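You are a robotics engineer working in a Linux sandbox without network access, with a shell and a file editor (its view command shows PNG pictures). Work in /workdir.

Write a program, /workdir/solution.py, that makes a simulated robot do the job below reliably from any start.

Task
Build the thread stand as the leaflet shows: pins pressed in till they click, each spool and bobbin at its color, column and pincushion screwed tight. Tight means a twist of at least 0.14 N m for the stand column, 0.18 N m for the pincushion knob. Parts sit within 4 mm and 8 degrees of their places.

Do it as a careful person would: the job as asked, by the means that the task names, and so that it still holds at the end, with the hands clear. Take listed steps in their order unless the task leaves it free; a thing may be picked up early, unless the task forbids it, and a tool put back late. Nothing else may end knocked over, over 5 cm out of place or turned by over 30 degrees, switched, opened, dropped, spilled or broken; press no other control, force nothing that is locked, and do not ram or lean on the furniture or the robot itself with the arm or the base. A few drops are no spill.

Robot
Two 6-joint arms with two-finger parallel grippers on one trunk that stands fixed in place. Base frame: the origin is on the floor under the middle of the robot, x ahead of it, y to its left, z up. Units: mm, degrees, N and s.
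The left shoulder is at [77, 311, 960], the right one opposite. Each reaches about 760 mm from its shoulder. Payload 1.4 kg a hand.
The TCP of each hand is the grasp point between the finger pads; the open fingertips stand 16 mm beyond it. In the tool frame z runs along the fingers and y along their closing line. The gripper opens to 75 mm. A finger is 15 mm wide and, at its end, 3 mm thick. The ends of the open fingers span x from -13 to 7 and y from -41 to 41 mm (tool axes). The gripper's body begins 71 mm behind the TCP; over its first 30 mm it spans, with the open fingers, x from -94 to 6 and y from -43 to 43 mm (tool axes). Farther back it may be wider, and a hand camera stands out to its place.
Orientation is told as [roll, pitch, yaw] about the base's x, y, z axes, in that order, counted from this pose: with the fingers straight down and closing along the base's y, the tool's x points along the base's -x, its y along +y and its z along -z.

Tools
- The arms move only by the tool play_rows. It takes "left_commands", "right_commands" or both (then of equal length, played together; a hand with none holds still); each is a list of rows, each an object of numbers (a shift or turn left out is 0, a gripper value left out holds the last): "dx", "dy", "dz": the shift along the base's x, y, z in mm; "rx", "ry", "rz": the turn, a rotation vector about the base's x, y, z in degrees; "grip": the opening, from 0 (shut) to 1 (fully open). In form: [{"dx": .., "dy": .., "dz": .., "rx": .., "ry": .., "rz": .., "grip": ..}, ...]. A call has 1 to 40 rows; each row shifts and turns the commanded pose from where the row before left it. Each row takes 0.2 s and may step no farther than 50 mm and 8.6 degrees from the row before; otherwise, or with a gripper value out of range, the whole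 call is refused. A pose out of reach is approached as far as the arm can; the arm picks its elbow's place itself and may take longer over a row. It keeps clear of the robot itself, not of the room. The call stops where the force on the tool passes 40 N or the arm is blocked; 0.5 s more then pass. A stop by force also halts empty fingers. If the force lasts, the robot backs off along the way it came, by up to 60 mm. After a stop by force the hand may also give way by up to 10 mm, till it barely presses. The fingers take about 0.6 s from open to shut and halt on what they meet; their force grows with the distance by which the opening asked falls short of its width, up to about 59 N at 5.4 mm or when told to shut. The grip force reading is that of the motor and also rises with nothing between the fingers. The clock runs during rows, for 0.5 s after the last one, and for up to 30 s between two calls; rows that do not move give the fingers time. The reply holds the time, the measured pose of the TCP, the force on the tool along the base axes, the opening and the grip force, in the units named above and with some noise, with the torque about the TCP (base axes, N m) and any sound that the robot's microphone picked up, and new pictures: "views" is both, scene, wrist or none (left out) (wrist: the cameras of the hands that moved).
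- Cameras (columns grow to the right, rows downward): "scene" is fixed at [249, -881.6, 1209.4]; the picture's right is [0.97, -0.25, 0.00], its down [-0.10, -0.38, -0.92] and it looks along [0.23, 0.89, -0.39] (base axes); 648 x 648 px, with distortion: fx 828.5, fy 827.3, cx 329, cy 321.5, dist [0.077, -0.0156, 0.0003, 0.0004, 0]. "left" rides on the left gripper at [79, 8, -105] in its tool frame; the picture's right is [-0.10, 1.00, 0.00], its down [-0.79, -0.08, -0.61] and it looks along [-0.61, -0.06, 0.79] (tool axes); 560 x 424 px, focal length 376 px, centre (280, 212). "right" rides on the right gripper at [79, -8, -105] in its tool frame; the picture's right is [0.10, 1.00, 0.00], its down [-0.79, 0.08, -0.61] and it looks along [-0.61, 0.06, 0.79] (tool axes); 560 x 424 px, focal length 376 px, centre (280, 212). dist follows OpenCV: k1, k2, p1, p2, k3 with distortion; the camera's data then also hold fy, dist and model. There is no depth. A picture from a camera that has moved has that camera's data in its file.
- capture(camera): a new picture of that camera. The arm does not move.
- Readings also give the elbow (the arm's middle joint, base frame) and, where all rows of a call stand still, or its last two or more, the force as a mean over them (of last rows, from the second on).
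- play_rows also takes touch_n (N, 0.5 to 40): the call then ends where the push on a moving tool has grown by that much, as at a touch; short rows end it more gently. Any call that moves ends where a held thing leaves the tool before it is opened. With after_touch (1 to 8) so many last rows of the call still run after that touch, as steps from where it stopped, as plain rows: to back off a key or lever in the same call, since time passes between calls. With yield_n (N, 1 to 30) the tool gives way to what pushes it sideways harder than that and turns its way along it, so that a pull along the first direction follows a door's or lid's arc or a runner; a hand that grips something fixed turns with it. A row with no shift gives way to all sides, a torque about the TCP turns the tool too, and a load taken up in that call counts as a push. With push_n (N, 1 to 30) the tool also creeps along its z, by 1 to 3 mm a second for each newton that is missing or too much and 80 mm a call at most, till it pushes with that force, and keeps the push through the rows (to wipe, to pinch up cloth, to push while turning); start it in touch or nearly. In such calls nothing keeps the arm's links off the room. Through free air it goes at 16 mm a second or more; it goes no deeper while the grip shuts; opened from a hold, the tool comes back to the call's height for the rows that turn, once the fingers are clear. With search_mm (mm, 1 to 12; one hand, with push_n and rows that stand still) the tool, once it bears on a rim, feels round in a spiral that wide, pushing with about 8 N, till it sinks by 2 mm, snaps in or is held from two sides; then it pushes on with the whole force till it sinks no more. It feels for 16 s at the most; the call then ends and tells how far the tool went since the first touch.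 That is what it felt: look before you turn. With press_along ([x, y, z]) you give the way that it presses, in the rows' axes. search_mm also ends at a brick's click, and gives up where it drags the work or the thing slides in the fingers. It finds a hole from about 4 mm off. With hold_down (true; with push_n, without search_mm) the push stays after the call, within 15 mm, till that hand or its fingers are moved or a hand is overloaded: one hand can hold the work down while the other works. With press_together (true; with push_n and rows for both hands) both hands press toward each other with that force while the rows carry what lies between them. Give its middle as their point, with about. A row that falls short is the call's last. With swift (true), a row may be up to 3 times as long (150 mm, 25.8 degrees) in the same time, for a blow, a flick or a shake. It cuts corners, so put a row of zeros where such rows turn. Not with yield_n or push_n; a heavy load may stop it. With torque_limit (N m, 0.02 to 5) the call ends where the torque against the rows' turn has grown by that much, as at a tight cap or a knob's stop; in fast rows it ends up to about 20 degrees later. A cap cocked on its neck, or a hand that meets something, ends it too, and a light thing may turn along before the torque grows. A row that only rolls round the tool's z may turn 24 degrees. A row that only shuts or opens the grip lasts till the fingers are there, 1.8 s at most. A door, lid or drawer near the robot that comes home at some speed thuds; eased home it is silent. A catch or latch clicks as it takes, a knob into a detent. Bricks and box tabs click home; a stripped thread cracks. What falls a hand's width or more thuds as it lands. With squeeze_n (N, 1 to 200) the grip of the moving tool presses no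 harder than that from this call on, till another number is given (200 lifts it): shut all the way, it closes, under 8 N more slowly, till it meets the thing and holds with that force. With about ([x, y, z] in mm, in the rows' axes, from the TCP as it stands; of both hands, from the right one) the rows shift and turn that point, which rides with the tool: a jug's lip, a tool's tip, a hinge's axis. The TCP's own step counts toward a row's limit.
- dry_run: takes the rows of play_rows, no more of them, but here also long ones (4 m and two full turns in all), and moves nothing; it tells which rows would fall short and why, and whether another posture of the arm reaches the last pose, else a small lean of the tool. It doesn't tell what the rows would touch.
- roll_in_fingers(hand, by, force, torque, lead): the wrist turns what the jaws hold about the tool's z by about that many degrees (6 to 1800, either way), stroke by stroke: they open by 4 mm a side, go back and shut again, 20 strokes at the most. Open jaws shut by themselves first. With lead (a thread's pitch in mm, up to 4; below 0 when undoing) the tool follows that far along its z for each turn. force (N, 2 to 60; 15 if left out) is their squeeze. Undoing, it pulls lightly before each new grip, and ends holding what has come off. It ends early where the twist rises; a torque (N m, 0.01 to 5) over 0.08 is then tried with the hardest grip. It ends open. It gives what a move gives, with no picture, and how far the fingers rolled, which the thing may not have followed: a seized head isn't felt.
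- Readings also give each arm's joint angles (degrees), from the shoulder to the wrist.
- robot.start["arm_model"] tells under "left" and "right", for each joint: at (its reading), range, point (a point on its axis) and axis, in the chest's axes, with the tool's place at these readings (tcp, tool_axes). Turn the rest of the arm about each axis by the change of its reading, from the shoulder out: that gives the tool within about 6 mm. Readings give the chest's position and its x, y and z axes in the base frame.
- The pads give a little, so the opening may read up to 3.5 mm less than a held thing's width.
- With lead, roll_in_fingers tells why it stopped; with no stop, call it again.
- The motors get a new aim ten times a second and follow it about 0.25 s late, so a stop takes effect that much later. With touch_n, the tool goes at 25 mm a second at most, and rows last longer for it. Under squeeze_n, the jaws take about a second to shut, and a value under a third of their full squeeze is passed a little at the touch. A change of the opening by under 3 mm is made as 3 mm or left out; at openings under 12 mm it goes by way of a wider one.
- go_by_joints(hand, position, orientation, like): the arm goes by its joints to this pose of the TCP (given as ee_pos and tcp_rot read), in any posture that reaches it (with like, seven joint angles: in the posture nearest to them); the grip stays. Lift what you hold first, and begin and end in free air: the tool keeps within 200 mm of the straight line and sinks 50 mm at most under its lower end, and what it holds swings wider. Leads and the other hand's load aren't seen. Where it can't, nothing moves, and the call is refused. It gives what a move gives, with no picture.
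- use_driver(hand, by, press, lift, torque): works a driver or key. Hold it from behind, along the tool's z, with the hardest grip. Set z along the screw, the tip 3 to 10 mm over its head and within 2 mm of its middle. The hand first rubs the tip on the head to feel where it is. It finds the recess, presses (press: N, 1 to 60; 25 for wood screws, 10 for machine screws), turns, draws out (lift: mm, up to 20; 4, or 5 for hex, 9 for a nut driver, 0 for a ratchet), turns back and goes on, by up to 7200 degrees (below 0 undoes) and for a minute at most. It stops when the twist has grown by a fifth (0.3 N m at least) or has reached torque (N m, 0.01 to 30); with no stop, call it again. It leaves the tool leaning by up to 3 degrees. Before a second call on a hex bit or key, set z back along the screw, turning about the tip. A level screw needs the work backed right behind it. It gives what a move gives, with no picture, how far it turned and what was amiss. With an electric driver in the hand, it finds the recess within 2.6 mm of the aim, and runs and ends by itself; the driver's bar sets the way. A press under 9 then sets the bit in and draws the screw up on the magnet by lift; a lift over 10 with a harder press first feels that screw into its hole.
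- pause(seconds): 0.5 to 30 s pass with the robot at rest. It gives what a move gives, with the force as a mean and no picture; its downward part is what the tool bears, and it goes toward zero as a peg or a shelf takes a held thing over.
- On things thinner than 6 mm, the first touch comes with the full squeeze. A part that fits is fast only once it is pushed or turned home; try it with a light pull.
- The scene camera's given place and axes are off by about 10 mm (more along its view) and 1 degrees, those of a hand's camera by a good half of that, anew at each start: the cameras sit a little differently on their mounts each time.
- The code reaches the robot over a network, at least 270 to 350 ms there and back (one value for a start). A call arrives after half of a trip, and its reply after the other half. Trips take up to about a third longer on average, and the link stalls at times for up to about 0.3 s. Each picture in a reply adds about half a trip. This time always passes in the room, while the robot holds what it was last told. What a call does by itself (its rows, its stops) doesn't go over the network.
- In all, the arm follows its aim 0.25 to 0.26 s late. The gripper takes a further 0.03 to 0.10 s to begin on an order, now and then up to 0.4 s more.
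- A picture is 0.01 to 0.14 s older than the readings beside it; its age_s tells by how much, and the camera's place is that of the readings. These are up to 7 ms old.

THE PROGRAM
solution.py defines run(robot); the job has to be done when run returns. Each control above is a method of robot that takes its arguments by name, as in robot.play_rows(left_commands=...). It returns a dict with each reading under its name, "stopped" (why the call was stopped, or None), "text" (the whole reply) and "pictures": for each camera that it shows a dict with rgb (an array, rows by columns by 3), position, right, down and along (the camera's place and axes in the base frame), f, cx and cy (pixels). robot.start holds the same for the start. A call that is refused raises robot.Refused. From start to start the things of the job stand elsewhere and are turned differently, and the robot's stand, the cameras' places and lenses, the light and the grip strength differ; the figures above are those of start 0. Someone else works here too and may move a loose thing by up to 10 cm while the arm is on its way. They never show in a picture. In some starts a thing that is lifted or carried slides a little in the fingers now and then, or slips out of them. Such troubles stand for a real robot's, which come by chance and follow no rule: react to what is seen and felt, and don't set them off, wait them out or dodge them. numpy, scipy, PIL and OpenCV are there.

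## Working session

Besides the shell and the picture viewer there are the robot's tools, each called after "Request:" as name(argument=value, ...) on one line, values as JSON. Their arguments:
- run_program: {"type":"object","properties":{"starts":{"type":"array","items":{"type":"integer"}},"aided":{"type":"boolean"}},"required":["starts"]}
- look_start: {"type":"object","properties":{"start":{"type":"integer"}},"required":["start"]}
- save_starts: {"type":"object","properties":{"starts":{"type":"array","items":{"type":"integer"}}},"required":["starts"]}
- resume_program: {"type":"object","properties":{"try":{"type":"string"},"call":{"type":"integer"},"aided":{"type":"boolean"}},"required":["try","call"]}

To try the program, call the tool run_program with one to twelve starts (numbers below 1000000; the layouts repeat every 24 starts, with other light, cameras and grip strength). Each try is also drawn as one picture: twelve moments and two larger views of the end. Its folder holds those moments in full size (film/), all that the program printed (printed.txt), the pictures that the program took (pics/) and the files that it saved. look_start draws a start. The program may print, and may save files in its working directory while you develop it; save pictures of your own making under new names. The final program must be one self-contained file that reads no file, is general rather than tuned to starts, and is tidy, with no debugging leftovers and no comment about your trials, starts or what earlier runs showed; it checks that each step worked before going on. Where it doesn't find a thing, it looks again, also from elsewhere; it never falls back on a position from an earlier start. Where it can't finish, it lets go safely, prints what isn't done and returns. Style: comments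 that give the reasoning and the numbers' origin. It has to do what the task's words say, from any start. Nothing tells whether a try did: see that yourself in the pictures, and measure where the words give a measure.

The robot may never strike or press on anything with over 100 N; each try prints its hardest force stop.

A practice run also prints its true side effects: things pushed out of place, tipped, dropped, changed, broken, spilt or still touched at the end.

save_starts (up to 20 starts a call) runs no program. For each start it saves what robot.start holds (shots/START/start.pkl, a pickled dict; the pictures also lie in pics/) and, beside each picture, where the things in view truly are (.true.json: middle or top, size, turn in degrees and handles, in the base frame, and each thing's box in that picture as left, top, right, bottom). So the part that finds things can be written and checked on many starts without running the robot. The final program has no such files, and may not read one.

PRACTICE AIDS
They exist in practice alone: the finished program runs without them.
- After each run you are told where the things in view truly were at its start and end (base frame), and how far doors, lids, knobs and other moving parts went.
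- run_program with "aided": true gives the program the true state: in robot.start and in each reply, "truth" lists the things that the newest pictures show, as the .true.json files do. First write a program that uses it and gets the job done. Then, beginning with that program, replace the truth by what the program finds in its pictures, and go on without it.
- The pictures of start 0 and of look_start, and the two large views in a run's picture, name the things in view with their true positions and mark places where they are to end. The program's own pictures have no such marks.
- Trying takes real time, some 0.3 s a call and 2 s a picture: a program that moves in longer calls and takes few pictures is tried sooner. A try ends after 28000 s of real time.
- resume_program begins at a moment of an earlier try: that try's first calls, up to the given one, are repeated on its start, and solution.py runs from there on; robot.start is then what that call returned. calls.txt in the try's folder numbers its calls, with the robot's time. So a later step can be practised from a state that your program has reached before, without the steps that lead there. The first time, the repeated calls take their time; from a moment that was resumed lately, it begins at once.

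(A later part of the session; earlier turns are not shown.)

Request:
run_program(starts=[134,149,151,161,162,163,165,164,172,176,177,160], aided=true)

```text
start 134: the program ran to its end; ended at 2496 s after 1134 calls; force stops 0; side effects: none; picture: runs/043_start134/film.png
truly, at the start (base frame, mm): thread stand base middle [528.0, 148.0, 767.0], turned 173.0 degrees; embroidery spool middle [562.0, 450.0, 780.0], turned 91.0 degrees; bobbin middle [408.0, 368.0, 761.0], turned 15.0 degrees; embroidery spool middle [465.0, 321.0, 780.0], turned -45.0 degrees; bobbin middle [481.0, 461.0, 764.0], turned -26.0 degrees; embroidery spool middle [565.0, 330.0, 780.0], turned 91.0 degrees; bobbin middle [421.0, 534.0, 764.0], turned -74.0 degrees; embroidery spool middle [566.0, 538.0, 780.0], turned 45.0 degrees; bobbin middle [425.0, 467.0, 764.0], turned -160.0 degrees; embroidery spool middle [502.0, 383.0, 780.0], turned 3.0 degrees; bobbin middle [410.0, 298.0, 761.0], turned 1.0 degrees; notions dish middle [410.0, -51.0, 765.0], turned 92.0 degrees; spool pin middle [512.0, -46.0, 799.0], turned 92.0 degrees; spool pin middle [513.0, -83.0, 799.0], turned 92.0 degrees; spool pin middle [515.0, -120.0, 799.0], turned 92.0 degrees; spool pin middle [516.0, -156.0, 799.0], turned 92.0 degrees
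truly, at the end (base frame, mm): thread stand base middle [431.0, 133.0, 767.0], turned 29.0 degrees; embroidery spool middle [401.0, 86.0, 794.0], turned -65.0 degrees; bobbin middle [401.0, 85.0, 823.0], turned -92.0 degrees; embroidery spool middle [373.0, 136.0, 794.0], turned 151.0 degrees; bobbin middle [374.0, 135.0, 823.0], turned -142.0 degrees; embroidery spool middle [403.0, 184.0, 794.0], turned 8.0 degrees; bobbin middle [404.0, 183.0, 823.0], turned 174.0 degrees; embroidery spool middle [460.0, 183.0, 794.0], turned -65.0 degrees; bobbin middle [460.0, 183.0, 823.0], turned 91.0 degrees; embroidery spool middle [488.0, 133.0, 794.0], turned -41.0 degrees; bobbin middle [488.0, 133.0, 823.0], turned -79.0 degrees; notions dish middle [431.0, 134.0, 875.0], turned 43.0 degrees; thimble middle [458.0, 84.0, 783.0], turned 144.0 degrees; spool pin middle [488.0, 132.0, 798.0], turned -21.0 degrees; spool pin middle [404.0, 183.0, 798.0], turned -15.0 degrees; spool pin middle [461.0, 182.0, 798.0], turned -22.0 degrees

start 149: the program ran to its end; ended at 2912 s after 873 calls; force stops 0; side effects: none; picture: runs/043_start149/film.png
truly, at the start (base frame, mm): thread stand base middle [620.0, 9.0, 767.0], turned 16.0 degrees; embroidery spool middle [648.0, 288.0, 772.0], turned 16.0 degrees; bobbin middle [480.0, 240.0, 764.0], turned 90.0 degrees; embroidery spool middle [525.0, 214.0, 780.0], turned 135.0 degrees; bobbin middle [516.0, 337.0, 764.0], turned 100.0 degrees; embroidery spool middle [629.0, 185.0, 780.0], turned -37.0 degrees; bobbin middle [495.0, 421.0, 756.0], turned 83.0 degrees; embroidery spool middle [593.0, 422.0, 772.0], turned -53.0 degrees; bobbin middle [454.0, 321.0, 764.0], turned 72.0 degrees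; embroidery spool middle [589.0, 233.0, 780.0], turned 16.0 degrees; bobbin middle [492.0, 167.0, 764.0], turned 34.0 degrees; notions dish middle [448.0, -151.0, 765.0], turned -131.0 degrees; thimble middle [544.0, -374.0, 769.0], turned 179.0 degrees; spool pin middle [568.0, -191.0, 799.0], turned 88.0 degrees; spool pin middle [566.0, -228.0, 799.0], turned 88.0 degrees; spool pin middle [565.0, -265.0, 799.0], turned 88.0 degrees
truly, at the end (base frame, mm): thread stand base middle [466.0, 5.0, 767.0], turned -38.0 degrees; embroidery spool middle [648.0, 288.0, 772.0], turned 16.0 degrees; bobbin middle [480.0, 240.0, 764.0], turned 90.0 degrees; embroidery spool middle [525.0, 214.0, 780.0], turned 135.0 degrees; bobbin middle [516.0, 337.0, 764.0], turned 100.0 degrees; embroidery spool middle [666.0, 216.0, 764.0], turned -90.0 degrees; bobbin middle [495.0, 421.0, 756.0], turned 83.0 degrees; embroidery spool middle [593.0, 422.0, 772.0], turned -53.0 degrees; bobbin middle [454.0, 321.0, 764.0], turned 72.0 degrees; embroidery spool middle [589.0, 233.0, 780.0], turned 16.0 degrees; bobbin middle [492.0, 167.0, 764.0], turned 34.0 degrees; notions dish middle [450.0, -154.0, 765.0], turned -129.0 degrees; thimble middle [549.0, -375.0, 769.0], turned -180.0 degrees; spool pin middle [437.0, 488.0, 752.0], turned 135.0 degrees; spool pin middle [409.0, 12.0, 798.0], turned 119.0 degrees; pincushion knob middle [469.0, -326.0, 779.0], turned -21.0 degrees

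start 151: the program ran to its end; ended at 2560 s after 1149 calls; force stops 0; side effects: none; picture: runs/043_start151/film.png
truly, at the start (base frame, mm): thread stand base middle [561.0, 56.0, 767.0], turned 59.0 degrees; embroidery spool middle [607.0, 331.0, 763.0], turned 78.0 degrees; bobbin middle [414.0, 296.0, 764.0], turned 82.0 degrees; embroidery spool middle [466.0, 228.0, 780.0], turned 82.0 degrees; bobbin middle [490.0, 398.0, 764.0], turned 48.0 degrees; embroidery spool middle [553.0, 243.0, 780.0], turned 152.0 degrees; bobbin middle [481.0, 447.0, 760.0], turned -144.0 degrees; embroidery spool middle [542.0, 464.0, 763.0], turned -9.0 degrees; bobbin middle [467.0, 358.0, 764.0], turned -72.0 degrees; embroidery spool middle [504.0, 278.0, 780.0], turned -106.0 degrees; bobbin middle [422.0, 243.0, 764.0], turned -103.0 degrees; notions dish middle [380.0, -105.0, 765.0], turned 179.0 degrees; thimble middle [482.0, -108.0, 769.0], turned -164.0 degrees; spool pin middle [522.0, -122.0, 799.0], turned 93.0 degrees; spool pin middle [524.0, -159.0, 799.0], turned 93.0 degrees; spool pin middle [526.0, -196.0, 799.0], turned 93.0 degrees
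truly, at the end (base frame, mm): thread stand base middle [424.0, 62.0, 767.0], turned -7.0 degrees; embroidery spool middle [371.0, 40.0, 794.0], turned 117.0 degrees; bobbin middle [372.0, 40.0, 823.0], turned 44.0 degrees; embroidery spool middle [378.0, 96.0, 794.0], turned 35.0 degrees; bobbin middle [379.0, 96.0, 823.0], turned -11.0 degrees; embroidery spool middle [430.0, 119.0, 794.0], turned 75.0 degrees; bobbin middle [431.0, 118.0, 823.0], turned 136.0 degrees; embroidery spool middle [476.0, 84.0, 794.0], turned 4.0 degrees; bobbin middle [476.0, 84.0, 823.0], turned -104.0 degrees; embroidery spool middle [469.0, 28.0, 794.0], turned -156.0 degrees; bobbin middle [469.0, 27.0, 823.0], turned -151.0 degrees; notions dish middle [424.0, 61.0, 875.0], turned 148.0 degrees; thimble middle [417.0, 5.0, 783.0], turned -132.0 degrees; spool pin middle [477.0, 84.0, 798.0], turned 12.0 degrees; spool pin middle [431.0, 118.0, 798.0], turned 7.0 degrees; spool pin middle [379.0, 96.0, 798.0], turned 27.0 degrees

start 161: the program ran to its end; ended at 2269 s after 1030 calls; force stops 0; side effects: none; picture: runs/043_start161/film.png
truly, at the start (base frame, mm): thread stand base middle [514.0, 9.0, 767.0], turned 90.0 degrees; embroidery spool middle [575.0, 361.0, 763.0], turned -95.0 degrees; bobbin middle [352.0, 254.0, 764.0], turned 86.0 degrees; embroidery spool middle [437.0, 204.0, 780.0], turned 60.0 degrees; bobbin middle [437.0, 336.0, 764.0], turned 121.0 degrees; embroidery spool middle [500.0, 180.0, 780.0], turned 90.0 degrees; bobbin middle [523.0, 423.0, 756.0], turned -81.0 degrees; embroidery spool middle [457.0, 423.0, 772.0], turned 97.0 degrees; bobbin middle [370.0, 320.0, 764.0], turned -30.0 degrees; embroidery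 spool middle [529.0, 223.0, 780.0], turned -178.0 degrees; bobbin middle [380.0, 180.0, 764.0], turned 90.0 degrees; notions dish middle [344.0, -173.0, 765.0], turned -100.0 degrees; thimble middle [459.0, -287.0, 769.0], turned -1.0 degrees; spool pin middle [503.0, -192.0, 799.0], turned 85.0 degrees; spool pin middle [500.0, -229.0, 799.0], turned 85.0 degrees; spool pin middle [496.0, -266.0, 799.0], turned 85.0 degrees
truly, at the end (base frame, mm): thread stand base middle [380.0, -5.0, 767.0], turned 95.0 degrees; embroidery spool middle [411.0, -51.0, 794.0], turned -57.0 degrees; bobbin middle [412.0, -51.0, 823.0], turned 68.0 degrees; embroidery spool middle [355.0, -55.0, 794.0], turned -15.0 degrees; bobbin middle [355.0, -56.0, 823.0], turned 47.0 degrees; embroidery spool middle [322.0, -9.0, 794.0], turned -105.0 degrees; bobbin middle [323.0, -9.0, 823.0], turned -152.0 degrees; embroidery spool middle [347.0, 42.0, 794.0], turned 33.0 degrees; bobbin middle [347.0, 42.0, 823.0], turned -80.0 degrees; embroidery spool middle [403.0, 47.0, 794.0], turned 92.0 degrees; bobbin middle [404.0, 46.0, 823.0], turned 82.0 degrees; notions dish middle [380.0, -5.0, 875.0], turned -105.0 degrees; spool pin middle [323.0, -9.0, 798.0], turned 159.0 degrees; spool pin middle [355.0, -56.0, 798.0], turned 134.0 degrees; spool pin middle [347.0, 42.0, 798.0], turned 114.0 degrees; spool pin middle [404.0, 47.0, 798.0], turned 122.0 degrees

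start 162: the program ran to its end; ended at 2223 s after 969 calls; force stops 0; side effects: none; picture: runs/043_start162/film.png
truly, at the start (base frame, mm): thread stand base middle [480.0, 23.0, 767.0], turned 111.0 degrees; embroidery spool middle [500.0, 300.0, 780.0], turned 90.0 degrees; bobbin middle [380.0, 240.0, 764.0], turned 90.0 degrees; embroidery spool middle [440.0, 180.0, 780.0], turned 90.0 degrees; bobbin middle [440.0, 300.0, 764.0], turned 90.0 degrees; embroidery spool middle [568.0, 182.0, 763.0], turned 88.0 degrees; bobbin middle [416.0, 345.0, 764.0], turned -108.0 degrees; embroidery spool middle [476.0, 369.0, 780.0], turned 96.0 degrees; bobbin middle [355.0, 305.0, 764.0], turned 35.0 degrees; embroidery spool middle [459.0, 230.0, 780.0], turned -55.0 degrees; bobbin middle [392.0, 178.0, 764.0], turned -179.0 degrees; notions dish middle [363.0, -157.0, 765.0], turned 168.0 degrees; thimble middle [443.0, -321.0, 769.0], turned -84.0 degrees; spool pin middle [473.0, -171.0, 799.0], turned 90.0 degrees; spool pin middle [473.0, -208.0, 799.0], turned 90.0 degrees; spool pin middle [473.0, -245.0, 799.0], turned 90.0 degrees
truly, at the end (base frame, mm): thread stand base middle [384.0, 12.0, 767.0], turned 81.0 degrees; embroidery spool middle [405.0, -40.0, 794.0], turned -2.0 degrees; bobbin middle [405.0, -40.0, 823.0], turned 51.0 degrees; embroidery spool middle [349.0, -31.0, 794.0], turned 54.0 degrees; bobbin middle [349.0, -32.0, 823.0], turned 23.0 degrees; embroidery spool middle [327.0, 21.0, 794.0], turned -115.0 degrees; bobbin middle [328.0, 21.0, 823.0], turned -170.0 degrees; embroidery spool middle [363.0, 66.0, 794.0], turned 27.0 degrees; bobbin middle [363.0, 65.0, 823.0], turned -24.0 degrees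; embroidery spool middle [419.0, 57.0, 794.0], turned -124.0 degrees; notions dish middle [384.0, 12.0, 875.0], turned 121.0 degrees; spool pin middle [328.0, 21.0, 798.0], turned 144.0 degrees; spool pin middle [349.0, -32.0, 798.0], turned 127.0 degrees; spool pin middle [364.0, 65.0, 798.0], turned 95.0 degrees; spool pin middle [405.0, -41.0, 798.0], turned 130.0 degrees; stand column middle [384.0, 12.0, 827.0], turned 110.0 degrees

start 163: the program ran to its end; ended at 2392 s after 1129 calls; force stops 0; side effects: none; picture: runs/043_start163/film.png
truly, at the start (base frame, mm): thread stand base middle [461.0, 70.0, 767.0], turned -171.0 degrees; embroidery spool middle [575.0, 372.0, 763.0], turned -87.0 degrees; bobbin middle [380.0, 290.0, 764.0], turned 90.0 degrees; embroidery spool middle [460.0, 236.0, 780.0], turned -19.0 degrees; bobbin middle [427.0, 319.0, 764.0], turned 29.0 degrees; embroidery spool middle [514.0, 227.0, 780.0], turned 122.0 degrees; bobbin middle [359.0, 406.0, 764.0], turned -61.0 degrees; embroidery spool middle [504.0, 472.0, 772.0], turned 102.0 degrees; bobbin middle [411.0, 365.0, 764.0], turned -45.0 degrees; embroidery spool middle [500.0, 290.0, 780.0], turned 90.0 degrees; bobbin middle [380.0, 230.0, 764.0], turned 90.0 degrees; notions dish middle [354.0, -116.0, 765.0], turned 17.0 degrees; thimble middle [453.0, -122.0, 769.0], turned 38.0 degrees; spool pin middle [504.0, -141.0, 799.0], turned 77.0 degrees; spool pin middle [496.0, -177.0, 799.0], turned 77.0 degrees; spool pin middle [488.0, -213.0, 799.0], turned 77.0 degrees
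truly, at the end (base frame, mm): thread stand base middle [383.0, 61.0, 767.0], turned 155.0 degrees; embroidery spool middle [439.0, 66.0, 794.0], turned -37.0 degrees; bobbin middle [439.0, 65.0, 823.0], turned 40.0 degrees; embroidery spool middle [415.0, 14.0, 794.0], turned -92.0 degrees; bobbin middle [415.0, 14.0, 823.0], turned -54.0 degrees; embroidery spool middle [359.0, 10.0, 794.0], turned 43.0 degrees; bobbin middle [359.0, 9.0, 823.0], turned -157.0 degrees; embroidery spool middle [326.0, 56.0, 794.0], turned 99.0 degrees; bobbin middle [326.0, 56.0, 823.0], turned -135.0 degrees; embroidery spool middle [351.0, 107.0, 794.0], turned 29.0 degrees; bobbin middle [350.0, 107.0, 823.0], turned 16.0 degrees; notions dish middle [382.0, 61.0, 875.0], turned -68.0 degrees; thimble middle [407.0, 112.0, 783.0], turned -1.0 degrees; spool pin middle [415.0, 14.0, 798.0], turned 107.0 degrees; spool pin middle [359.0, 9.0, 798.0], turned 66.0 degrees; spool pin middle [326.0, 56.0, 798.0], turned 86.0 degrees

start 165: the program ran to its end; ended at 2257 s after 1000 calls; force stops 0; side effects: none; picture: runs/043_start165/film.png
truly, at the start (base frame, mm): thread stand base middle [498.0, -9.0, 767.0], turned 10.0 degrees; embroidery spool middle [546.0, 312.0, 772.0], turned -177.0 degrees; bobbin middle [380.0, 240.0, 764.0], turned 90.0 degrees; embroidery spool middle [427.0, 175.0, 780.0], turned 177.0 degrees; bobbin middle [440.0, 300.0, 764.0], turned 90.0 degrees; embroidery spool middle [522.0, 199.0, 780.0], turned -1.0 degrees; bobbin middle [408.0, 355.0, 764.0], turned 54.0 degrees; embroidery spool middle [519.0, 419.0, 763.0], turned -179.0 degrees; bobbin middle [380.0, 313.0, 764.0], turned 81.0 degrees; embroidery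 spool middle [500.0, 240.0, 780.0], turned 90.0 degrees; bobbin middle [380.0, 180.0, 764.0], turned 90.0 degrees; notions dish middle [309.0, -208.0, 764.0], turned 37.0 degrees; thimble middle [449.0, -177.0, 769.0], turned -84.0 degrees; spool pin middle [482.0, -176.0, 799.0], turned 90.0 degrees; spool pin middle [482.0, -213.0, 799.0], turned 90.0 degrees; spool pin middle [482.0, -250.0, 799.0], turned 90.0 degrees
truly, at the end (base frame, mm): thread stand base middle [373.0, 1.0, 767.0], turned -50.0 degrees; embroidery spool middle [319.0, 21.0, 794.0], turned 14.0 degrees; bobbin middle [319.0, 20.0, 823.0], turned 17.0 degrees; embroidery spool middle [362.0, 57.0, 794.0], turned 114.0 degrees; bobbin middle [362.0, 57.0, 823.0], turned 28.0 degrees; embroidery spool middle [415.0, 37.0, 794.0], turned -83.0 degrees; bobbin middle [416.0, 37.0, 823.0], turned -38.0 degrees; embroidery spool middle [425.0, -18.0, 794.0], turned -138.0 degrees; bobbin middle [426.0, -18.0, 823.0], turned 19.0 degrees; embroidery spool middle [382.0, -54.0, 794.0], turned 43.0 degrees; bobbin middle [383.0, -55.0, 823.0], turned 54.0 degrees; notions dish middle [372.0, 1.0, 875.0], turned -13.0 degrees; thimble middle [329.0, -36.0, 783.0], turned -70.0 degrees; spool pin middle [319.0, 20.0, 798.0], turned 132.0 degrees; spool pin middle [363.0, 57.0, 798.0], turned 83.0 degrees; spool pin middle [416.0, 37.0, 798.0], turned 91.0 degrees

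start 164: the program ran to its end; ended at 2534 s after 1123 calls; force stops 0; side effects: none; picture: runs/043_start164/film.png
truly, at the start (base frame, mm): thread stand base middle [489.0, 112.0, 767.0], turned -147.0 degrees; embroidery spool middle [609.0, 401.0, 763.0], turned 80.0 degrees; bobbin middle [406.0, 337.0, 764.0], turned 176.0 degrees; embroidery spool middle [490.0, 280.0, 780.0], turned 90.0 degrees; bobbin middle [490.0, 400.0, 764.0], turned 90.0 degrees; embroidery spool middle [550.0, 280.0, 780.0], turned 90.0 degrees; bobbin middle [470.0, 488.0, 764.0], turned -134.0 degrees; embroidery spool middle [544.0, 483.0, 780.0], turned 0.0 degrees; bobbin middle [430.0, 400.0, 764.0], turned 90.0 degrees; embroidery spool middle [541.0, 342.0, 780.0], turned -73.0 degrees; bobbin middle [384.0, 308.0, 760.0], turned 88.0 degrees; notions dish middle [374.0, -63.0, 765.0], turned 86.0 degrees; thimble middle [466.0, -146.0, 769.0], turned -23.0 degrees; spool pin middle [516.0, -66.0, 799.0], turned 95.0 degrees; spool pin middle [519.0, -103.0, 799.0], turned 95.0 degrees; spool pin middle [523.0, -139.0, 799.0], turned 95.0 degrees
truly, at the end (base frame, mm): thread stand base middle [432.0, 135.0, 767.0], turned 11.0 degrees; embroidery spool middle [389.0, 99.0, 794.0], turned 57.0 degrees; bobbin middle [389.0, 98.0, 823.0], turned 61.0 degrees; embroidery spool middle [379.0, 155.0, 794.0], turned 57.0 degrees; bobbin middle [378.0, 154.0, 823.0], turned -7.0 degrees; embroidery spool middle [422.0, 192.0, 794.0], turned 25.0 degrees; bobbin middle [421.0, 191.0, 823.0], turned 109.0 degrees; embroidery spool middle [475.0, 172.0, 794.0], turned -140.0 degrees; bobbin middle [475.0, 173.0, 823.0], turned 5.0 degrees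; embroidery spool middle [486.0, 117.0, 794.0], turned 30.0 degrees; bobbin middle [486.0, 117.0, 823.0], turned 18.0 degrees; notions dish middle [432.0, 136.0, 875.0], turned 33.0 degrees; thimble middle [443.0, 80.0, 783.0], turned -12.0 degrees; spool pin middle [422.0, 191.0, 798.0], turned -85.0 degrees; spool pin middle [476.0, 172.0, 798.0], turned -82.0 degrees; spool pin middle [378.0, 154.0, 798.0], turned -30.0 degrees

start 172: the program ran to its end; ended at 2309 s after 1039 calls; force stops 0; side effects: none; picture: runs/043_start172/film.png
truly, at the start (base frame, mm): thread stand base middle [504.0, -28.0, 767.0], turned -103.0 degrees; embroidery spool middle [549.0, 282.0, 772.0], turned -156.0 degrees; bobbin middle [380.0, 190.0, 764.0], turned 90.0 degrees; embroidery spool middle [426.0, 162.0, 780.0], turned 132.0 degrees; bobbin middle [447.0, 295.0, 764.0], turned -79.0 degrees; embroidery spool middle [529.0, 124.0, 780.0], turned -52.0 degrees; bobbin middle [359.0, 375.0, 756.0], turned 152.0 degrees; embroidery spool middle [513.0, 338.0, 780.0], turned -113.0 degrees; bobbin middle [363.0, 234.0, 764.0], turned -124.0 degrees; embroidery spool middle [518.0, 203.0, 780.0], turned 123.0 degrees; bobbin middle [366.0, 148.0, 764.0], turned -173.0 degrees; notions dish middle [408.0, -191.0, 765.0], turned -73.0 degrees; thimble middle [523.0, -404.0, 758.0], turned 114.0 degrees; spool pin middle [493.0, -216.0, 799.0], turned 87.0 degrees; spool pin middle [492.0, -252.0, 799.0], turned 87.0 degrees; spool pin middle [490.0, -289.0, 799.0], turned 87.0 degrees
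truly, at the end (base frame, mm): thread stand base middle [346.0, -10.0, 767.0], turned -168.0 degrees; embroidery spool middle [387.0, 28.0, 794.0], turned 99.0 degrees; bobbin middle [388.0, 28.0, 823.0], turned 39.0 degrees; embroidery spool middle [399.0, -27.0, 794.0], turned 119.0 degrees; bobbin middle [400.0, -28.0, 823.0], turned -148.0 degrees; embroidery spool middle [358.0, -65.0, 794.0], turned -124.0 degrees; bobbin middle [358.0, -66.0, 823.0], turned 43.0 degrees; embroidery spool middle [304.0, -48.0, 794.0], turned 89.0 degrees; bobbin middle [304.0, -48.0, 823.0], turned 155.0 degrees; embroidery spool middle [292.0, 8.0, 794.0], turned -33.0 degrees; bobbin middle [292.0, 7.0, 823.0], turned 119.0 degrees; notions dish middle [346.0, -10.0, 875.0], turned -54.0 degrees; thimble middle [333.0, 46.0, 783.0], turned 79.0 degrees; spool pin middle [292.0, 7.0, 798.0], turned 140.0 degrees; spool pin middle [303.0, -48.0, 798.0], turned 112.0 degrees; spool pin middle [358.0, -66.0, 798.0], turned 97.0 degrees

start 176: the program ran to its end; ended at 1728 s after 775 calls; force stops 0; side effects: stand thimble is still touched; picture: runs/043_start176/film.png
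truly, at the start (base frame, mm): thread stand base middle [525.0, -6.0, 767.0], turned -164.0 degrees; embroidery spool middle [500.0, 300.0, 780.0], turned 90.0 degrees; bobbin middle [381.0, 219.0, 764.0], turned -18.0 degrees; embroidery spool middle [440.0, 180.0, 780.0], turned 90.0 degrees; bobbin middle [421.0, 274.0, 764.0], turned 163.0 degrees; embroidery spool middle [500.0, 180.0, 780.0], turned 90.0 degrees; bobbin middle [381.0, 419.0, 756.0], turned -42.0 degrees; embroidery spool middle [547.0, 399.0, 772.0], turned -112.0 degrees; bobbin middle [354.0, 301.0, 764.0], turned 60.0 degrees; embroidery spool middle [556.0, 240.0, 763.0], turned 91.0 degrees; bobbin middle [368.0, 142.0, 760.0], turned -37.0 degrees; notions dish middle [348.0, -143.0, 765.0], turned 53.0 degrees; thimble middle [452.0, -187.0, 769.0], turned 16.0 degrees; spool pin middle [480.0, -187.0, 799.0], turned 84.0 degrees; spool pin middle [476.0, -224.0, 799.0], turned 84.0 degrees; spool pin middle [472.0, -261.0, 799.0], turned 84.0 degrees
truly, at the end (base frame, mm): thread stand base middle [373.0, 8.0, 767.0], turned -156.0 degrees; embroidery spool middle [406.0, 54.0, 794.0], turned -18.0 degrees; bobbin middle [406.0, 54.0, 823.0], turned -51.0 degrees; embroidery spool middle [429.0, 1.0, 794.0], turned 81.0 degrees; bobbin middle [430.0, 1.0, 823.0], turned 129.0 degrees; embroidery spool middle [396.0, -43.0, 794.0], turned -10.0 degrees; bobbin middle [395.0, -44.0, 823.0], turned -118.0 degrees; embroidery spool middle [339.0, -37.0, 794.0], turned -90.0 degrees; bobbin middle [338.0, -37.0, 823.0], turned 7.0 degrees; embroidery spool middle [316.0, 14.0, 794.0], turned -125.0 degrees; bobbin middle [315.0, 14.0, 823.0], turned -31.0 degrees; notions dish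 middle [348.0, -144.0, 765.0], turned 53.0 degrees; thimble middle [455.0, -186.0, 800.0], turned 17.0 degrees; spool pin middle [407.0, 54.0, 798.0], turned 147.0 degrees; spool pin middle [316.0, 14.0, 798.0], turned 149.0 degrees; spool pin middle [430.0, 2.0, 798.0], turned 106.0 degrees

start 177: the program ran to its end; ended at 2515 s after 1103 calls; force stops 0; side effects: none; picture: runs/043_start177/film.png
truly, at the start (base frame, mm): thread stand base middle [588.0, -51.0, 767.0], turned -93.0 degrees; embroidery spool middle [588.0, 257.0, 780.0], turned -79.0 degrees; bobbin middle [395.0, 226.0, 760.0], turned -92.0 degrees; embroidery spool middle [451.0, 164.0, 780.0], turned -106.0 degrees; bobbin middle [482.0, 274.0, 764.0], turned 31.0 degrees; embroidery spool middle [525.0, 147.0, 780.0], turned -172.0 degrees; bobbin middle [406.0, 332.0, 760.0], turned 78.0 degrees; embroidery spool middle [573.0, 371.0, 772.0], turned -141.0 degrees; bobbin middle [417.0, 267.0, 764.0], turned -67.0 degrees; embroidery spool middle [548.0, 188.0, 780.0], turned 79.0 degrees; bobbin middle [445.0, 94.0, 756.0], turned -93.0 degrees; notions dish middle [366.0, -427.0, 764.0], turned -97.0 degrees; thimble middle [347.0, -190.0, 758.0], turned 86.0 degrees; spool pin middle [533.0, -232.0, 799.0], turned 90.0 degrees; spool pin middle [533.0, -269.0, 799.0], turned 90.0 degrees; spool pin middle [533.0, -306.0, 799.0], turned 90.0 degrees
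truly, at the end (base frame, mm): thread stand base middle [373.0, -22.0, 767.0], turned -168.0 degrees; embroidery spool middle [414.0, 16.0, 794.0], turned 162.0 degrees; bobbin middle [415.0, 16.0, 823.0], turned -154.0 degrees; embroidery spool middle [427.0, -39.0, 794.0], turned -126.0 degrees; bobbin middle [427.0, -40.0, 823.0], turned -55.0 degrees; embroidery spool middle [385.0, -77.0, 794.0], turned 9.0 degrees; bobbin middle [385.0, -77.0, 823.0], turned 5.0 degrees; embroidery spool middle [332.0, -59.0, 794.0], turned 100.0 degrees; bobbin middle [332.0, -60.0, 823.0], turned -162.0 degrees; embroidery spool middle [320.0, -4.0, 794.0], turned 50.0 degrees; bobbin middle [319.0, -4.0, 823.0], turned -80.0 degrees; notions dish middle [373.0, -22.0, 875.0], turned 107.0 degrees; thimble middle [361.0, 33.0, 783.0], turned -76.0 degrees; spool pin middle [331.0, -60.0, 798.0], turned 43.0 degrees; spool pin middle [428.0, -39.0, 798.0], turned 79.0 degrees; spool pin middle [385.0, -77.0, 800.0], turned 109.0 degrees

start 160: the program ran to its end; ended at 2488 s after 1146 calls; force stops 0; side effects: none; picture: runs/043_start160/film.png
truly, at the start (base frame, mm): thread stand base middle [506.0, 51.0, 767.0], turned -81.0 degrees; embroidery spool middle [571.0, 383.0, 763.0], turned 88.0 degrees; bobbin middle [413.0, 299.0, 764.0], turned 42.0 degrees; embroidery spool middle [426.0, 227.0, 780.0], turned 86.0 degrees; bobbin middle [449.0, 374.0, 764.0], turned -148.0 degrees; embroidery spool middle [486.0, 223.0, 780.0], turned 86.0 degrees; bobbin middle [380.0, 470.0, 756.0], turned -75.0 degrees; embroidery spool middle [525.0, 465.0, 763.0], turned -178.0 degrees; bobbin middle [406.0, 350.0, 764.0], turned 77.0 degrees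; embroidery spool middle [471.0, 284.0, 780.0], turned 7.0 degrees; bobbin middle [358.0, 265.0, 764.0], turned 45.0 degrees; notions dish middle [316.0, -83.0, 765.0], turned -171.0 degrees; thimble middle [488.0, -304.0, 769.0], turned 75.0 degrees; spool pin middle [482.0, -126.0, 799.0], turned 90.0 degrees; spool pin middle [482.0, -163.0, 799.0], turned 90.0 degrees; spool pin middle [482.0, -200.0, 799.0], turned 90.0 degrees
truly, at the end (base frame, mm): thread stand base middle [364.0, 63.0, 767.0], turned -74.0 degrees; embroidery spool middle [322.0, 102.0, 794.0], turned -176.0 degrees; bobbin middle [322.0, 102.0, 823.0], turned -19.0 degrees; embroidery spool middle [376.0, 119.0, 794.0], turned 9.0 degrees; bobbin middle [377.0, 118.0, 823.0], turned 162.0 degrees; embroidery spool middle [418.0, 80.0, 794.0], turned 94.0 degrees; bobbin middle [418.0, 80.0, 823.0], turned -179.0 degrees; embroidery spool middle [404.0, 24.0, 794.0], turned 141.0 degrees; bobbin middle [405.0, 24.0, 823.0], turned 14.0 degrees; embroidery spool middle [350.0, 8.0, 794.0], turned -67.0 degrees; bobbin middle [351.0, 8.0, 823.0], turned -13.0 degrees; notions dish middle [363.0, 64.0, 875.0], turned -120.0 degrees; thimble middle [309.0, 46.0, 783.0], turned 28.0 degrees; spool pin middle [418.0, 79.0, 798.0], turned 116.0 degrees; spool pin middle [405.0, 24.0, 798.0], turned 121.0 degrees; spool pin middle [350.0, 8.0, 798.0], turned 77.0 degrees
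```

```bash
cd /workdir; for d in runs/043_*; do echo "== $d $(grep 'Not done\|is built' $d/out.txt | cut -c1-70) $(tail -1 $d/out.txt | cut -c1-60)"; grep "Trouble:\|Error\|STOP" $d/out.txt | cut -c1-120 | uniq -c | head -24; done
```

```text
== runs/043_start134 The thread stand is built. 2495 c1134 p310 END real 5879 cpu 252
== runs/043_start149 Not done: pin, red spool, yellow spool, green spool, blue spool, purpl 2912 c873 p494 END real 2984 cpu 479
      1 Trouble: the pin is not in its place
      1 Trouble: there is no way to bring the pin to its place
      1 Trouble: the pin is not where it was
      2 Trouble: there is no way to bring the pin to its place
      3 Trouble: the pin is not where it was
      1 Trouble: there is no way to bring the pin to its place
      1 Trouble: the pin is not where it was
      1 Trouble: the pin is nowhere to be seen
      7 Trouble: there is no way to bring the pin to its place
      1 Trouble: the pin does not show between the fingers
== runs/043_start151 The thread stand is built. 2560 c1149 p316 END real 6176 cpu 242
      1 Trouble: the thimble has tipped in the fingers
== runs/043_start160 The thread stand is built. 2488 c1146 p314 END real 6086 cpu 226
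== runs/043_start161 The thread stand is built. 2268 c1030 p298 END real 5455 cpu 240
      1 Trouble: the thimble does not show between the fingers
== runs/043_start162 The thread stand is built. 2223 c969 p287 END real 5266 cpu 225
== runs/043_start163 The thread stand is built. 2392 c1129 p291 END real 5323 cpu 217
== runs/043_start164 The thread stand is built. 2534 c1123 p320 END real 5763 cpu 254
      1 Trouble: the thimble is not where it was
== runs/043_start165 The thread stand is built. 2257 c1000 p295 END real 5296 cpu 220
== runs/043_start172 The thread stand is built. 2309 c1039 p312 END real 5196 cpu 240
      1 Trouble: the red spool is not where it was
== runs/043_start176 Not done: thimble, dish, pincushion 1728 c775 p244 END real 3091 cpu 191
      1 Trouble: the thimble sits too badly in the fingers
     13 Trouble: there is no room to set the thimble down
== runs/043_start177 The thread stand is built. 2514 c1103 p314 END real 5768 cpu 259
      2 Trouble: the base is not where it was
```

```bash
cd /workdir; awk '/===== thimble/{f=1} f' runs/043_start176/out.txt | cut -c1-150 | head -24; echo; for s in 151 161 164; do echo "--- $s"; awk '/===== thimble/{f=1} /===== dish/{f=0} f' runs/043_start$s/out.txt | grep -v "  base\|  sink\|settle" | cut -c1-140 | head -24; done
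```

```text
1691 c762 p239 ===== thimble
1706 c765 p241 inspect thimble [ 456.  -184.9  768.1] -> thimble [ 456.2 -184.3  768.8] t1 s0.72 e86 cpu0
1706 c765 p241 route  right lean30 d10 az4 c0.0 -> right lean30 d10 az-33 c0.6 [350.8  63.7 782.5] t0 SEAT gap 7.0 cpu1
1712 c767 p242   refit 1 d [-2.3 -0.6  1. ] s0.69 e50
1712 c767 p242   refit 3 d [-0.5 -0.3 -0. ] s0.71 e133
1714 c768 p243   refit 1 d [-4.6 -0.5  1.6] s0.71 e56
1714 c768 p243   refit 4 d [-1.4 -0.   0.3] s0.68 e181
1716 c769 p243   settle 0.9 in 0
1717 c770 p243   close 15.8 33.8
1719 c771 p244   held d [-2.  -0.1 -3.1] turn [ 4.5  0.1 -2.6] s0.49 e17 SLID w 15.8
1719 c771 p244 ! insert the thimble sits too badly in the fingers
1719 c771 p244 ! advance the thimble sits too badly in the fingers
Trouble: the thimble sits too badly in the fingers
1719 c771 p244 ===== thimble
1719 c771 p244 ! advance there is no room to set the thimble down
Trouble: there is no room to set the thimble down
1719 c771 p244 ===== thimble
1719 c771 p244 ! advance there is no room to set the thimble down
Trouble: there is no room to set the thimble down
1719 c771 p244 ===== thimble
1719 c771 p244 ! advance there is no room to set the thimble down
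Trouble: there is no room to set the thimble down
1719 c771 p244 ===== thimble
1719 c771 p244 ! advance there is no room to set the thimble down

--- 151
1765 c790 p242 ===== thimble
1780 c793 p244 inspect thimble [ 486.4 -101.1  766.8] -> thimble [ 485.8 -103.6  767.9] t1 s0.71 e74 cpu1
1780 c793 p244 route  right lean24 d10 az25 c0.0 -> right lean24 d10 az76 c0.2 [422.2   2.4 782.5] t0 SEAT gap 7.0 cpu2
1787 c795 p245   refit 1 d [ 0.   0.8 -0.5] s0.67 e46
1787 c795 p245   refit 3 d [ 0.2  0.8 -0.5] s0.71 e122
1789 c796 p246   refit 1 d [ 0.8  0.6 -0.5] s0.63 e46
1789 c796 p246   refit 4 d [ 0.3  0.3 -0.2] s0.69 e171
1793 c798 p246   close 16.2 30.1
1795 c799 p247   held d [-0.4 -0.  -0.2] turn [ 0.  0. -0.] s0.34 e12  w 16.2
1798 c800 p248   held d [-1.3 -0.2 -4.5] turn [ 4.8 12.1 -2.1] s0.53 e18 SLID w 16.2
1798 c800 p248 ! insert the thimble has tipped in the fingers
1798 c800 p248 ! advance the thimble has tipped in the fingers
Trouble: the thimble has tipped in the fingers
1798 c800 p248 ===== thimble
1804 c801 p249   held d [-0.1 -0.  -0.1] turn [-0. -0.  0.] s0.43 e15  w 16.0
1817 c809 p250 put thimble [ 422.1 -376.6  761. ] t0 s0.00 e0
1824 c811 p252 inspect thimble [ 422.1 -376.6  761. ] -> thimble [ 427.1 -375.8  760.5] t1 s0.71 e71 cpu0
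1824 c811 p252 route  right lean24 d10 az-12 c0.0 -> right lean24 d10 az76 c0.2 [420.9   1.9 782.5] t0 SEAT gap 7.0 cpu1
1830 c813 p253   refit 1 d [ 1.2  0.  -0.9] s0.61 e42
1830 c813 p253   refit 3 d [ 1.3  0.1 -1. ] s0.68 e114
1832 c814 p254   refit 1 d [-0.1 -0.5  0.2] s0.67 e49
1832 c814 p254   refit 4 d [-0.1 -0.5  0.2] s0.69 e165
1836 c816 p254   close 16.2 29.7
1838 c817 p255   held d [-0.2  0.  -0.1] turn [ 0.  0. -0.] s0.64 e22  w 16.2
--- 161
1606 c731 p232 ===== thimble
1619 c734 p234 inspect thimble [ 463.5 -282.4  768.5] -> thimble [ 464.3 -280.9  768.2] t1 s0.73 e87 cpu1
1619 c734 p234 route  right lean12 d10 az3 c0.0 -> right lean12 d10 az27 c0.5 [435.8   7.7 782.5] t0 SEAT gap 7.0 cpu1
1625 c736 p235   refit 1 d [-1.7 -1.   1.1] s0.90 e57
1625 c736 p235   refit 3 d [-0.9 -0.8  0.3] s0.78 e143
1627 c737 p236   refit 1 d [-1.1 -0.2  1.1] s0.93 e45
1627 c737 p236   refit 4 d [-0.3 -0.1  0.4] s0.82 e188
1631 c739 p236   close 15.9 30.6
1633 c740 p237 ! sight_held the thimble does not show between the fingers
1633 c740 p237 ! advance the thimble does not show between the fingers
Trouble: the thimble does not show between the fingers
1633 c740 p237 ===== thimble
1637 c741 p238   held d [-0.4  0.  -0.2] turn [-0. -0.  0.] s0.37 e16  w 15.9
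1655 c751 p239   held d [-1.  -0.  -4.3] turn [ 0. -6. -0.] s0.50 e17 SLID w 15.9
1655 c751 p239   depth -1.5 bel 786.4 true 784.0 t3
1655 c751 p239   held d [ 0.1 -0.   0.1] turn [-0. -0.  0.] s0.60 e23  w 15.9
1655 c751 p239   bears thimble -1.5
1670 c759 p240   held d [ 0.1 -0.   0.1] turn [-0.  0.  0.] s0.50 e20  w 15.9
1676 c762 p241   held d [ 0.2 -0.   0.1] turn [-0.  0.  0.] s0.43 e17  w 15.9
1682 c765 p242   held d [ 0.1 -0.   0.1] turn [-0. -0.  0.] s0.58 e23  w 15.9
1682 c765 p242   depth 9.5 bel 776.4 true 774.0 t9
1689 c769 p242   lowered True 13.0 bel 772.8 true 772.0 t8
1689 c769 p242 inserted thimble
1694 c772 p243 height thimble s0.87 t1 -0.5
--- 164
1762 c780 p250 ===== thimble
1776 c783 p252 inspect thimble [ 469.  -148.2  768.1] -> thimble [ 470.2 -147.3  768. ] t1 s0.80 e95 cpu0
1776 c783 p252 route TURN30 right lean36 d12 az20 c0.0 -> right lean36 d12 az90 c0.8 [469.1  71.1 782.5] t0 SEAT gap 7.0 cpu10
1776 c783 p252 stroke left lean6 d0 az39 c-2.2 132
1804 c789 p253   close 22.7 55.9
1812 c793 p254 turned 30
1826 c796 p256 inspect thimble [ 470.2 -147.3  768. ] -> thimble [ 470.1 -147.4  768. ] t1 s0.79 e93 cpu0
1826 c796 p256 route  right lean36 d12 az20 c0.0 -> right lean36 d12 az90 c1.0 [474.7  74.7 782.5] t0 SEAT gap 7.0 cpu1
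1833 c798 p257   refit 1 d [ 0.8 -0.8 -0.8] s0.72 e47
1833 c798 p257   refit 3 d [ 0.4 -1.  -0.6] s0.77 e142
1835 c799 p258   refit 1 d [0. 0. 0.] s0.00 e0
1835 c799 p258 ! advance the thimble is not where it was
Trouble: the thimble is not where it was
1840 c802 p259 ===== thimble
1847 c804 p261 inspect thimble [ 470.1 -147.4  768. ] -> thimble [ 469.9 -147.2  768.1] t1 s0.81 e95 cpu0
1847 c804 p261 route  right lean36 d12 az44 c0.0 -> right lean36 d12 az90 c1.0 [474.7  74.7 782.5] t0 SEAT gap 7.0 cpu1
1855 c806 p262   refit 1 d [ 2.3  2.  -2. ] s0.71 e47
1855 c806 p262   refit 3 d [ 0.3 -0.2 -0.7] s0.73 e134
1857 c807 p263   refit 1 d [-0.4  0.6  0.5] s0.72 e38
1857 c807 p263   refit 4 d [0.1 1.  0.4] s0.76 e179
1865 c812 p263   close 15.8 32.5
1867 c813 p264   held d [-1.1 -0.  -0.6] turn [ 0.  0. -0.] s0.51 e21  w 16.0
1870 c814 p265   held d [-1.1 -0.  -0.7] turn [ 0.  0. -0.] s0.55 e23  w 16.0
1890 c826 p266   held d [-1.1  0.  -0.6] turn [-0.  0.  0.] s0.56 e22  w 15.8
```

```bash
cd /workdir; grep -v "  base\|refit\|settle" runs/043_start149/out.txt | awk '/===== pin/{n++} n>=5' | cut -c1-165 | head -120
```

```text
1065 c398 p136 ===== pin
1074 c400 p138 inspect pin [ 562.4 -309.6  799.7] -> pin [ 562.2 -309.6  799.8] t0 s0.78 e122 cpu1
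1074 c400 p138 route  right lean24 d0 az-1 c0.0 -> right lean24 d0 az17 c0.0 [410.6   7.4 798. ] t0 SEAT gap 7.0 cpu2
1086 c405 p140   close 3.9 56.9
1088 c406 p141   held d [0.2 0.1 0.1] turn [-0.1 -0.   0. ] s0.93 e42  w 3.9
1093 c407 p142   held d [0.1 0.1 0.1] turn [-0.3 -0.   0.1] s0.70 e32  w 3.9
1104 c413 p142   sink 22.2: [ -0.4   2.2 -13. ] in 5 F [-3.4 -3.7  3.9]
1106 c414 p143   held d [-0.6  0.1 -0.2] turn [-0.3 -0.   0.2] s0.59 e27  w 3.9
1106 c414 p143   depth 2.1 
1106 c414 p143   held d [-0.   0.1 -0. ] turn [ 0.  0. -0.] s0.58 e26  w 3.9
1106 c414 p143   bears pin 2.1
1115 c420 p144   held d [ 0. -0.  0.] turn [ 0.  0. -0.] s0.52 e23  w 3.9
1118 c422 p145   held d [ 0.  -0.1  0. ] turn [ 0.1  0.  -0.1] s0.53 e23  w 3.9
1125 c426 p145   sink 11.6: [ -1.   -0.8 -11.4] in 4 F [-0.5  0.6  1.9]
1126 c427 p146   held d [0.  0.1 0. ] turn [ 0.7 -0.  -0.3] s0.55 e24  w 3.9
1126 c427 p146   depth 5.7 
1128 c428 p146     push 3 deep 10.5 [-0.3 -0.2] [ 0.3 -0.1  0.1] F [-2.   0.3  6. ]
1129 c429 p146     push 6 deep 11.2 [-1.2  0.3] [0.4 0.2 0.4] F [-1.5 -0.4  8.9]
1130 c430 p146     push 9 deep 12.0 [-1.9  0.4] [0.2 0.1 0.5] F [-1.6 -0.4 11.6]
1132 c431 p146 heard snap
1132 c431 p146     push 12 deep 16.2 [-1.9 -0.3] [-0.   0.2  0.4] F [-1.4  0.7 13.8]
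1133 c432 p146     push 15 deep 13.4 [ 0.2 -0.1] [ 0.2 -0.1  0.1] F [-0.3  0.4  4.1]
1133 c432 p146 press True True 5 F [-0.3  0.4  4.1]
1133 c432 p146   lowered True 16.1 
1133 c432 p146 inserted pin
1138 c435 p147 height pin s0.51 t1 -0.4
1138 c435 p147 checked pin -0.4 looks 0
1143 c438 p148 ===== pin
1152 c440 p150 inspect pin [ 552.2 -323.9  760.6] -> None cpu1
1180 c446 p156 inspect pin [ 560.1 -298.   754.1] -> None cpu1
1188 c448 p158 inspect pin [ 551.  -324.2  761.4] -> None cpu1
1195 c450 p160 inspect pin [ 560.8 -346.9  800.1] -> None cpu1
1222 c456 p166 inspect pin [ 552.9 -324.6  760.1] -> None cpu1
1229 c458 p168 inspect pin [ 559.8 -217.1  764.8] -> None cpu1
1266 c465 p174 inspect pin [538.2  18.  775. ] -> None cpu1
1279 c468 p176 inspect pin [ 556.6 -221.4  760.6] -> None cpu1
1326 c480 p186 inspect pin [ 554.5 -325.   756.8] -> None cpu1
1333 c482 p188 inspect pin [ 553.4 -344.1  796.6] -> None cpu1
1341 c484 p190 inspect pin [ 563.3 -217.7  764. ] -> None cpu1
1349 c486 p192 inspect pin [ 559.4 -333.   750.3] -> None cpu1
1359 c488 p194 inspect pin [553.7  -9.1 773.7] -> pin [536.   23.8 773.8] t90 s0.66 e46 cpu1
1359 c488 p194 route  left lean54 d17 az61 c5.1 -> left lean54 d17 az-30 c17.4 [503.9  43.7 798. ] t0 SEAT gap 7.0 cpu1
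1373 c491 p195 ! advance the pin is not where it was
Trouble: the pin is not where it was
1373 c491 p195 ===== pin
1383 c493 p197 inspect pin [536.   23.8 773.8] -> None cpu1
1414 c500 p203 inspect pin [546.7 -35.5 773.8] -> None cpu1
1422 c502 p205 inspect pin [ 552.8 -294.   760.6] -> None cpu1
1430 c504 p207 inspect pin [ 561.1 -346.6  799.4] -> None cpu1
1457 c510 p213 inspect pin [ 564.8 -337.6  752. ] -> None cpu1
1464 c512 p215 inspect pin [ 553.8 -335.8  760.9] -> pin [ 552.4 -323.9  760.5] t90 s0.60 e88 cpu1
1464 c512 p215 ! plan there is no way to bring the pin to its place
1464 c512 p215 ! advance there is no way to bring the pin to its place
Trouble: there is no way to bring the pin to its place
1464 c512 p215 ===== pin
1476 c514 p217 inspect pin [ 552.4 -323.9  760.5] -> pin [ 552.1 -324.4  760.2] t90 s0.62 e80 cpu1
1476 c514 p217 ! plan there is no way to bring the pin to its place
1476 c514 p217 ! advance there is no way to bring the pin to its place
Trouble: there is no way to bring the pin to its place
1476 c514 p217 ===== pin
1490 c516 p219 inspect pin [ 552.1 -324.4  760.2] -> None cpu1
1516 c522 p225 inspect pin [ 557.4 -325.2  754.6] -> None cpu1
1525 c524 p227 inspect pin [ 552.  -324.2  760.6] -> None cpu1
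1532 c526 p229 inspect pin [ 561.  -346.2  800.4] -> None cpu1
1558 c532 p235 inspect pin [ 553.2 -329.1  758.9] -> None cpu1
1566 c534 p237 inspect pin [ 560.5 -217.1  762.7] -> None cpu1
1591 c540 p243 inspect pin [569.8  -3.  758.1] -> pin [572.4   6.7 752.8] t90 s0.72 e59 cpu1
1591 c540 p243 route  left lean126 d17 az-48 c3.3 -> left lean126 d17 az-60 c0.9 [439.  480.  752.5] t90 REST gap 3.5 cpu8
1612 c543 p244 ! advance the pin is not where it was
Trouble: the pin is not where it was
1612 c543 p244 ===== pin
1617 c545 p246 inspect pin [572.4   6.7 752.8] -> None cpu1
1645 c552 p252 inspect pin [ 557.3 -336.9  799.3] -> None cpu1
1652 c554 p254 inspect pin [ 555.3 -218.   761.6] -> None cpu1
1659 c556 p256 inspect pin [ 561.3 -346.8  801.8] -> None cpu1
1686 c562 p262 inspect pin [ 554.8 -330.3  761.8] -> None cpu1
1695 c564 p264 inspect pin [512.7 -84.3 799.2] -> None cpu1
1724 c570 p270 inspect pin [ 557.2 -218.8  760.2] -> None cpu1
1737 c573 p272 inspect pin [795.2 135.9 753.5] -> None cpu1
1783 c584 p282 inspect pin [ 555.2 -325.5  756.9] -> pin [ 550.6 -324.1  761.6] t90 s0.61 e73 cpu1
1783 c584 p282 route  right lean-48 d18 az99 c7.1 -> right lean-48 d18 az60 c1.0 [ 439.  -459.   752.5] t90 REST gap 3.5 cpu8
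1797 c587 p284 ! advance the pin is not where it was
Trouble: the pin is not where it was
1812 c596 p287 ===== pin
1819 c598 p289 inspect pin [ 550.6 -324.1  761.6] -> None cpu1
1846 c604 p295 inspect pin [ 559.6 -219.6  759. ] -> None cpu1
1860 c607 p297 inspect pin [531.1  25.6 773.7] -> None cpu1
1874 c610 p299 inspect pin [ 561.3 -346.   801.3] -> None cpu1
1899 c616 p305 inspect pin [ 563.6 -338.2  754.5] -> None cpu1
1907 c618 p307 inspect pin [ 554.9 -331.   760.6] -> pin [ 554.5 -322.3  761.6] t90 s0.60 e84 cpu1
1907 c618 p307 route  right lean132 d18 az-103 c7.1 -> right lean132 d18 az-120 c0.9 [ 430.  -549.   752.5] t90 REST gap 3.5 cpu8
1924 c620 p308 ! advance the pin is not where it was
Trouble: the pin is not where it was
1938 c629 p311 ===== pin
1946 c631 p313 inspect pin [ 554.5 -322.3  761.6] -> None cpu1
1970 c637 p319 inspect pin [ 560.8 -324.2  757.6] -> None cpu1
1978 c639 p321 inspect pin [ 560.4 -222.1  759.3] -> None cpu1
1986 c641 p323 inspect pin [ 567.  -343.5  801.2] -> None cpu1
2013 c647 p329 inspect pin [ 559.2 -323.8  760.2] -> None cpu1
2021 c649 p331 inspect pin [ 565.1 -210.5  762.1] -> None cpu1
2048 c655 p337 inspect pin [562.3 -11.9 770. ] -> pin [564.5   5.  760.3] t71 s0.68 e67 cpu1
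2048 c655 p337 ! plan there is no way to bring the pin to its place
2048 c655 p337 ! advance there is no way to bring the pin to its place
Trouble: there is no way to bring the pin to its place
2048 c655 p337 ===== pin
2074 c658 p339 inspect pin [564.5   5.  760.3] -> None cpu1
2101 c664 p345 inspect pin [554.  143.3 761.1] -> None cpu1
2114 c667 p347 inspect pin [ 443.7 -418.3  764.1] -> None cpu1
2122 c669 p349 inspect pin [ 568.7 -344.2  800.1] -> pin [ 572.3 -342.9  799.9] t1 s0.55 e90 cpu1
2122 c669 p349 route  right lean24 d0 az-9 c0.0 -> right lean24 d0 az30 c0.0 [489.2 -54.6 798. ] t0 SEAT gap 7.0 cpu1
2137 c677 p351   close 3.9 57.2
2140 c678 p352   held d [0.8 0.1 0.2] turn [-0.  0.  0.] s0.93 e44  w 3.6
2144 c679 p353   held d [0.5 0.  0.2] turn [-0.1 -0.   0. ] s0.84 e40  w 3.6
2155 c685 p353   sink 20.8: [ -1.8  -0.8 -12.2] in 4 F [-3.4 -0.8  5.4]
2156 c686 p354   held d [0.1 0.2 0. ] turn [-0.  0.  0.] s0.80 e38  w 3.9
2156 c686 p354   depth 2.1 
2156 c686 p354   held d [-0.  0.  0.] turn [ 0.1  0.  -0.1] s0.81 e37  w 3.9
2156 c686 p354   bears pin 2.1
2162 c690 p355   held d [-0. -0. -0.] turn [ 0.1 -0.  -0.1] s0.79 e36  w 3.6
2171 c695 p355   sink 7.9: [-0.6  0.6 -7.7] in 5 F [-1.4 -0.3  2.9]
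```

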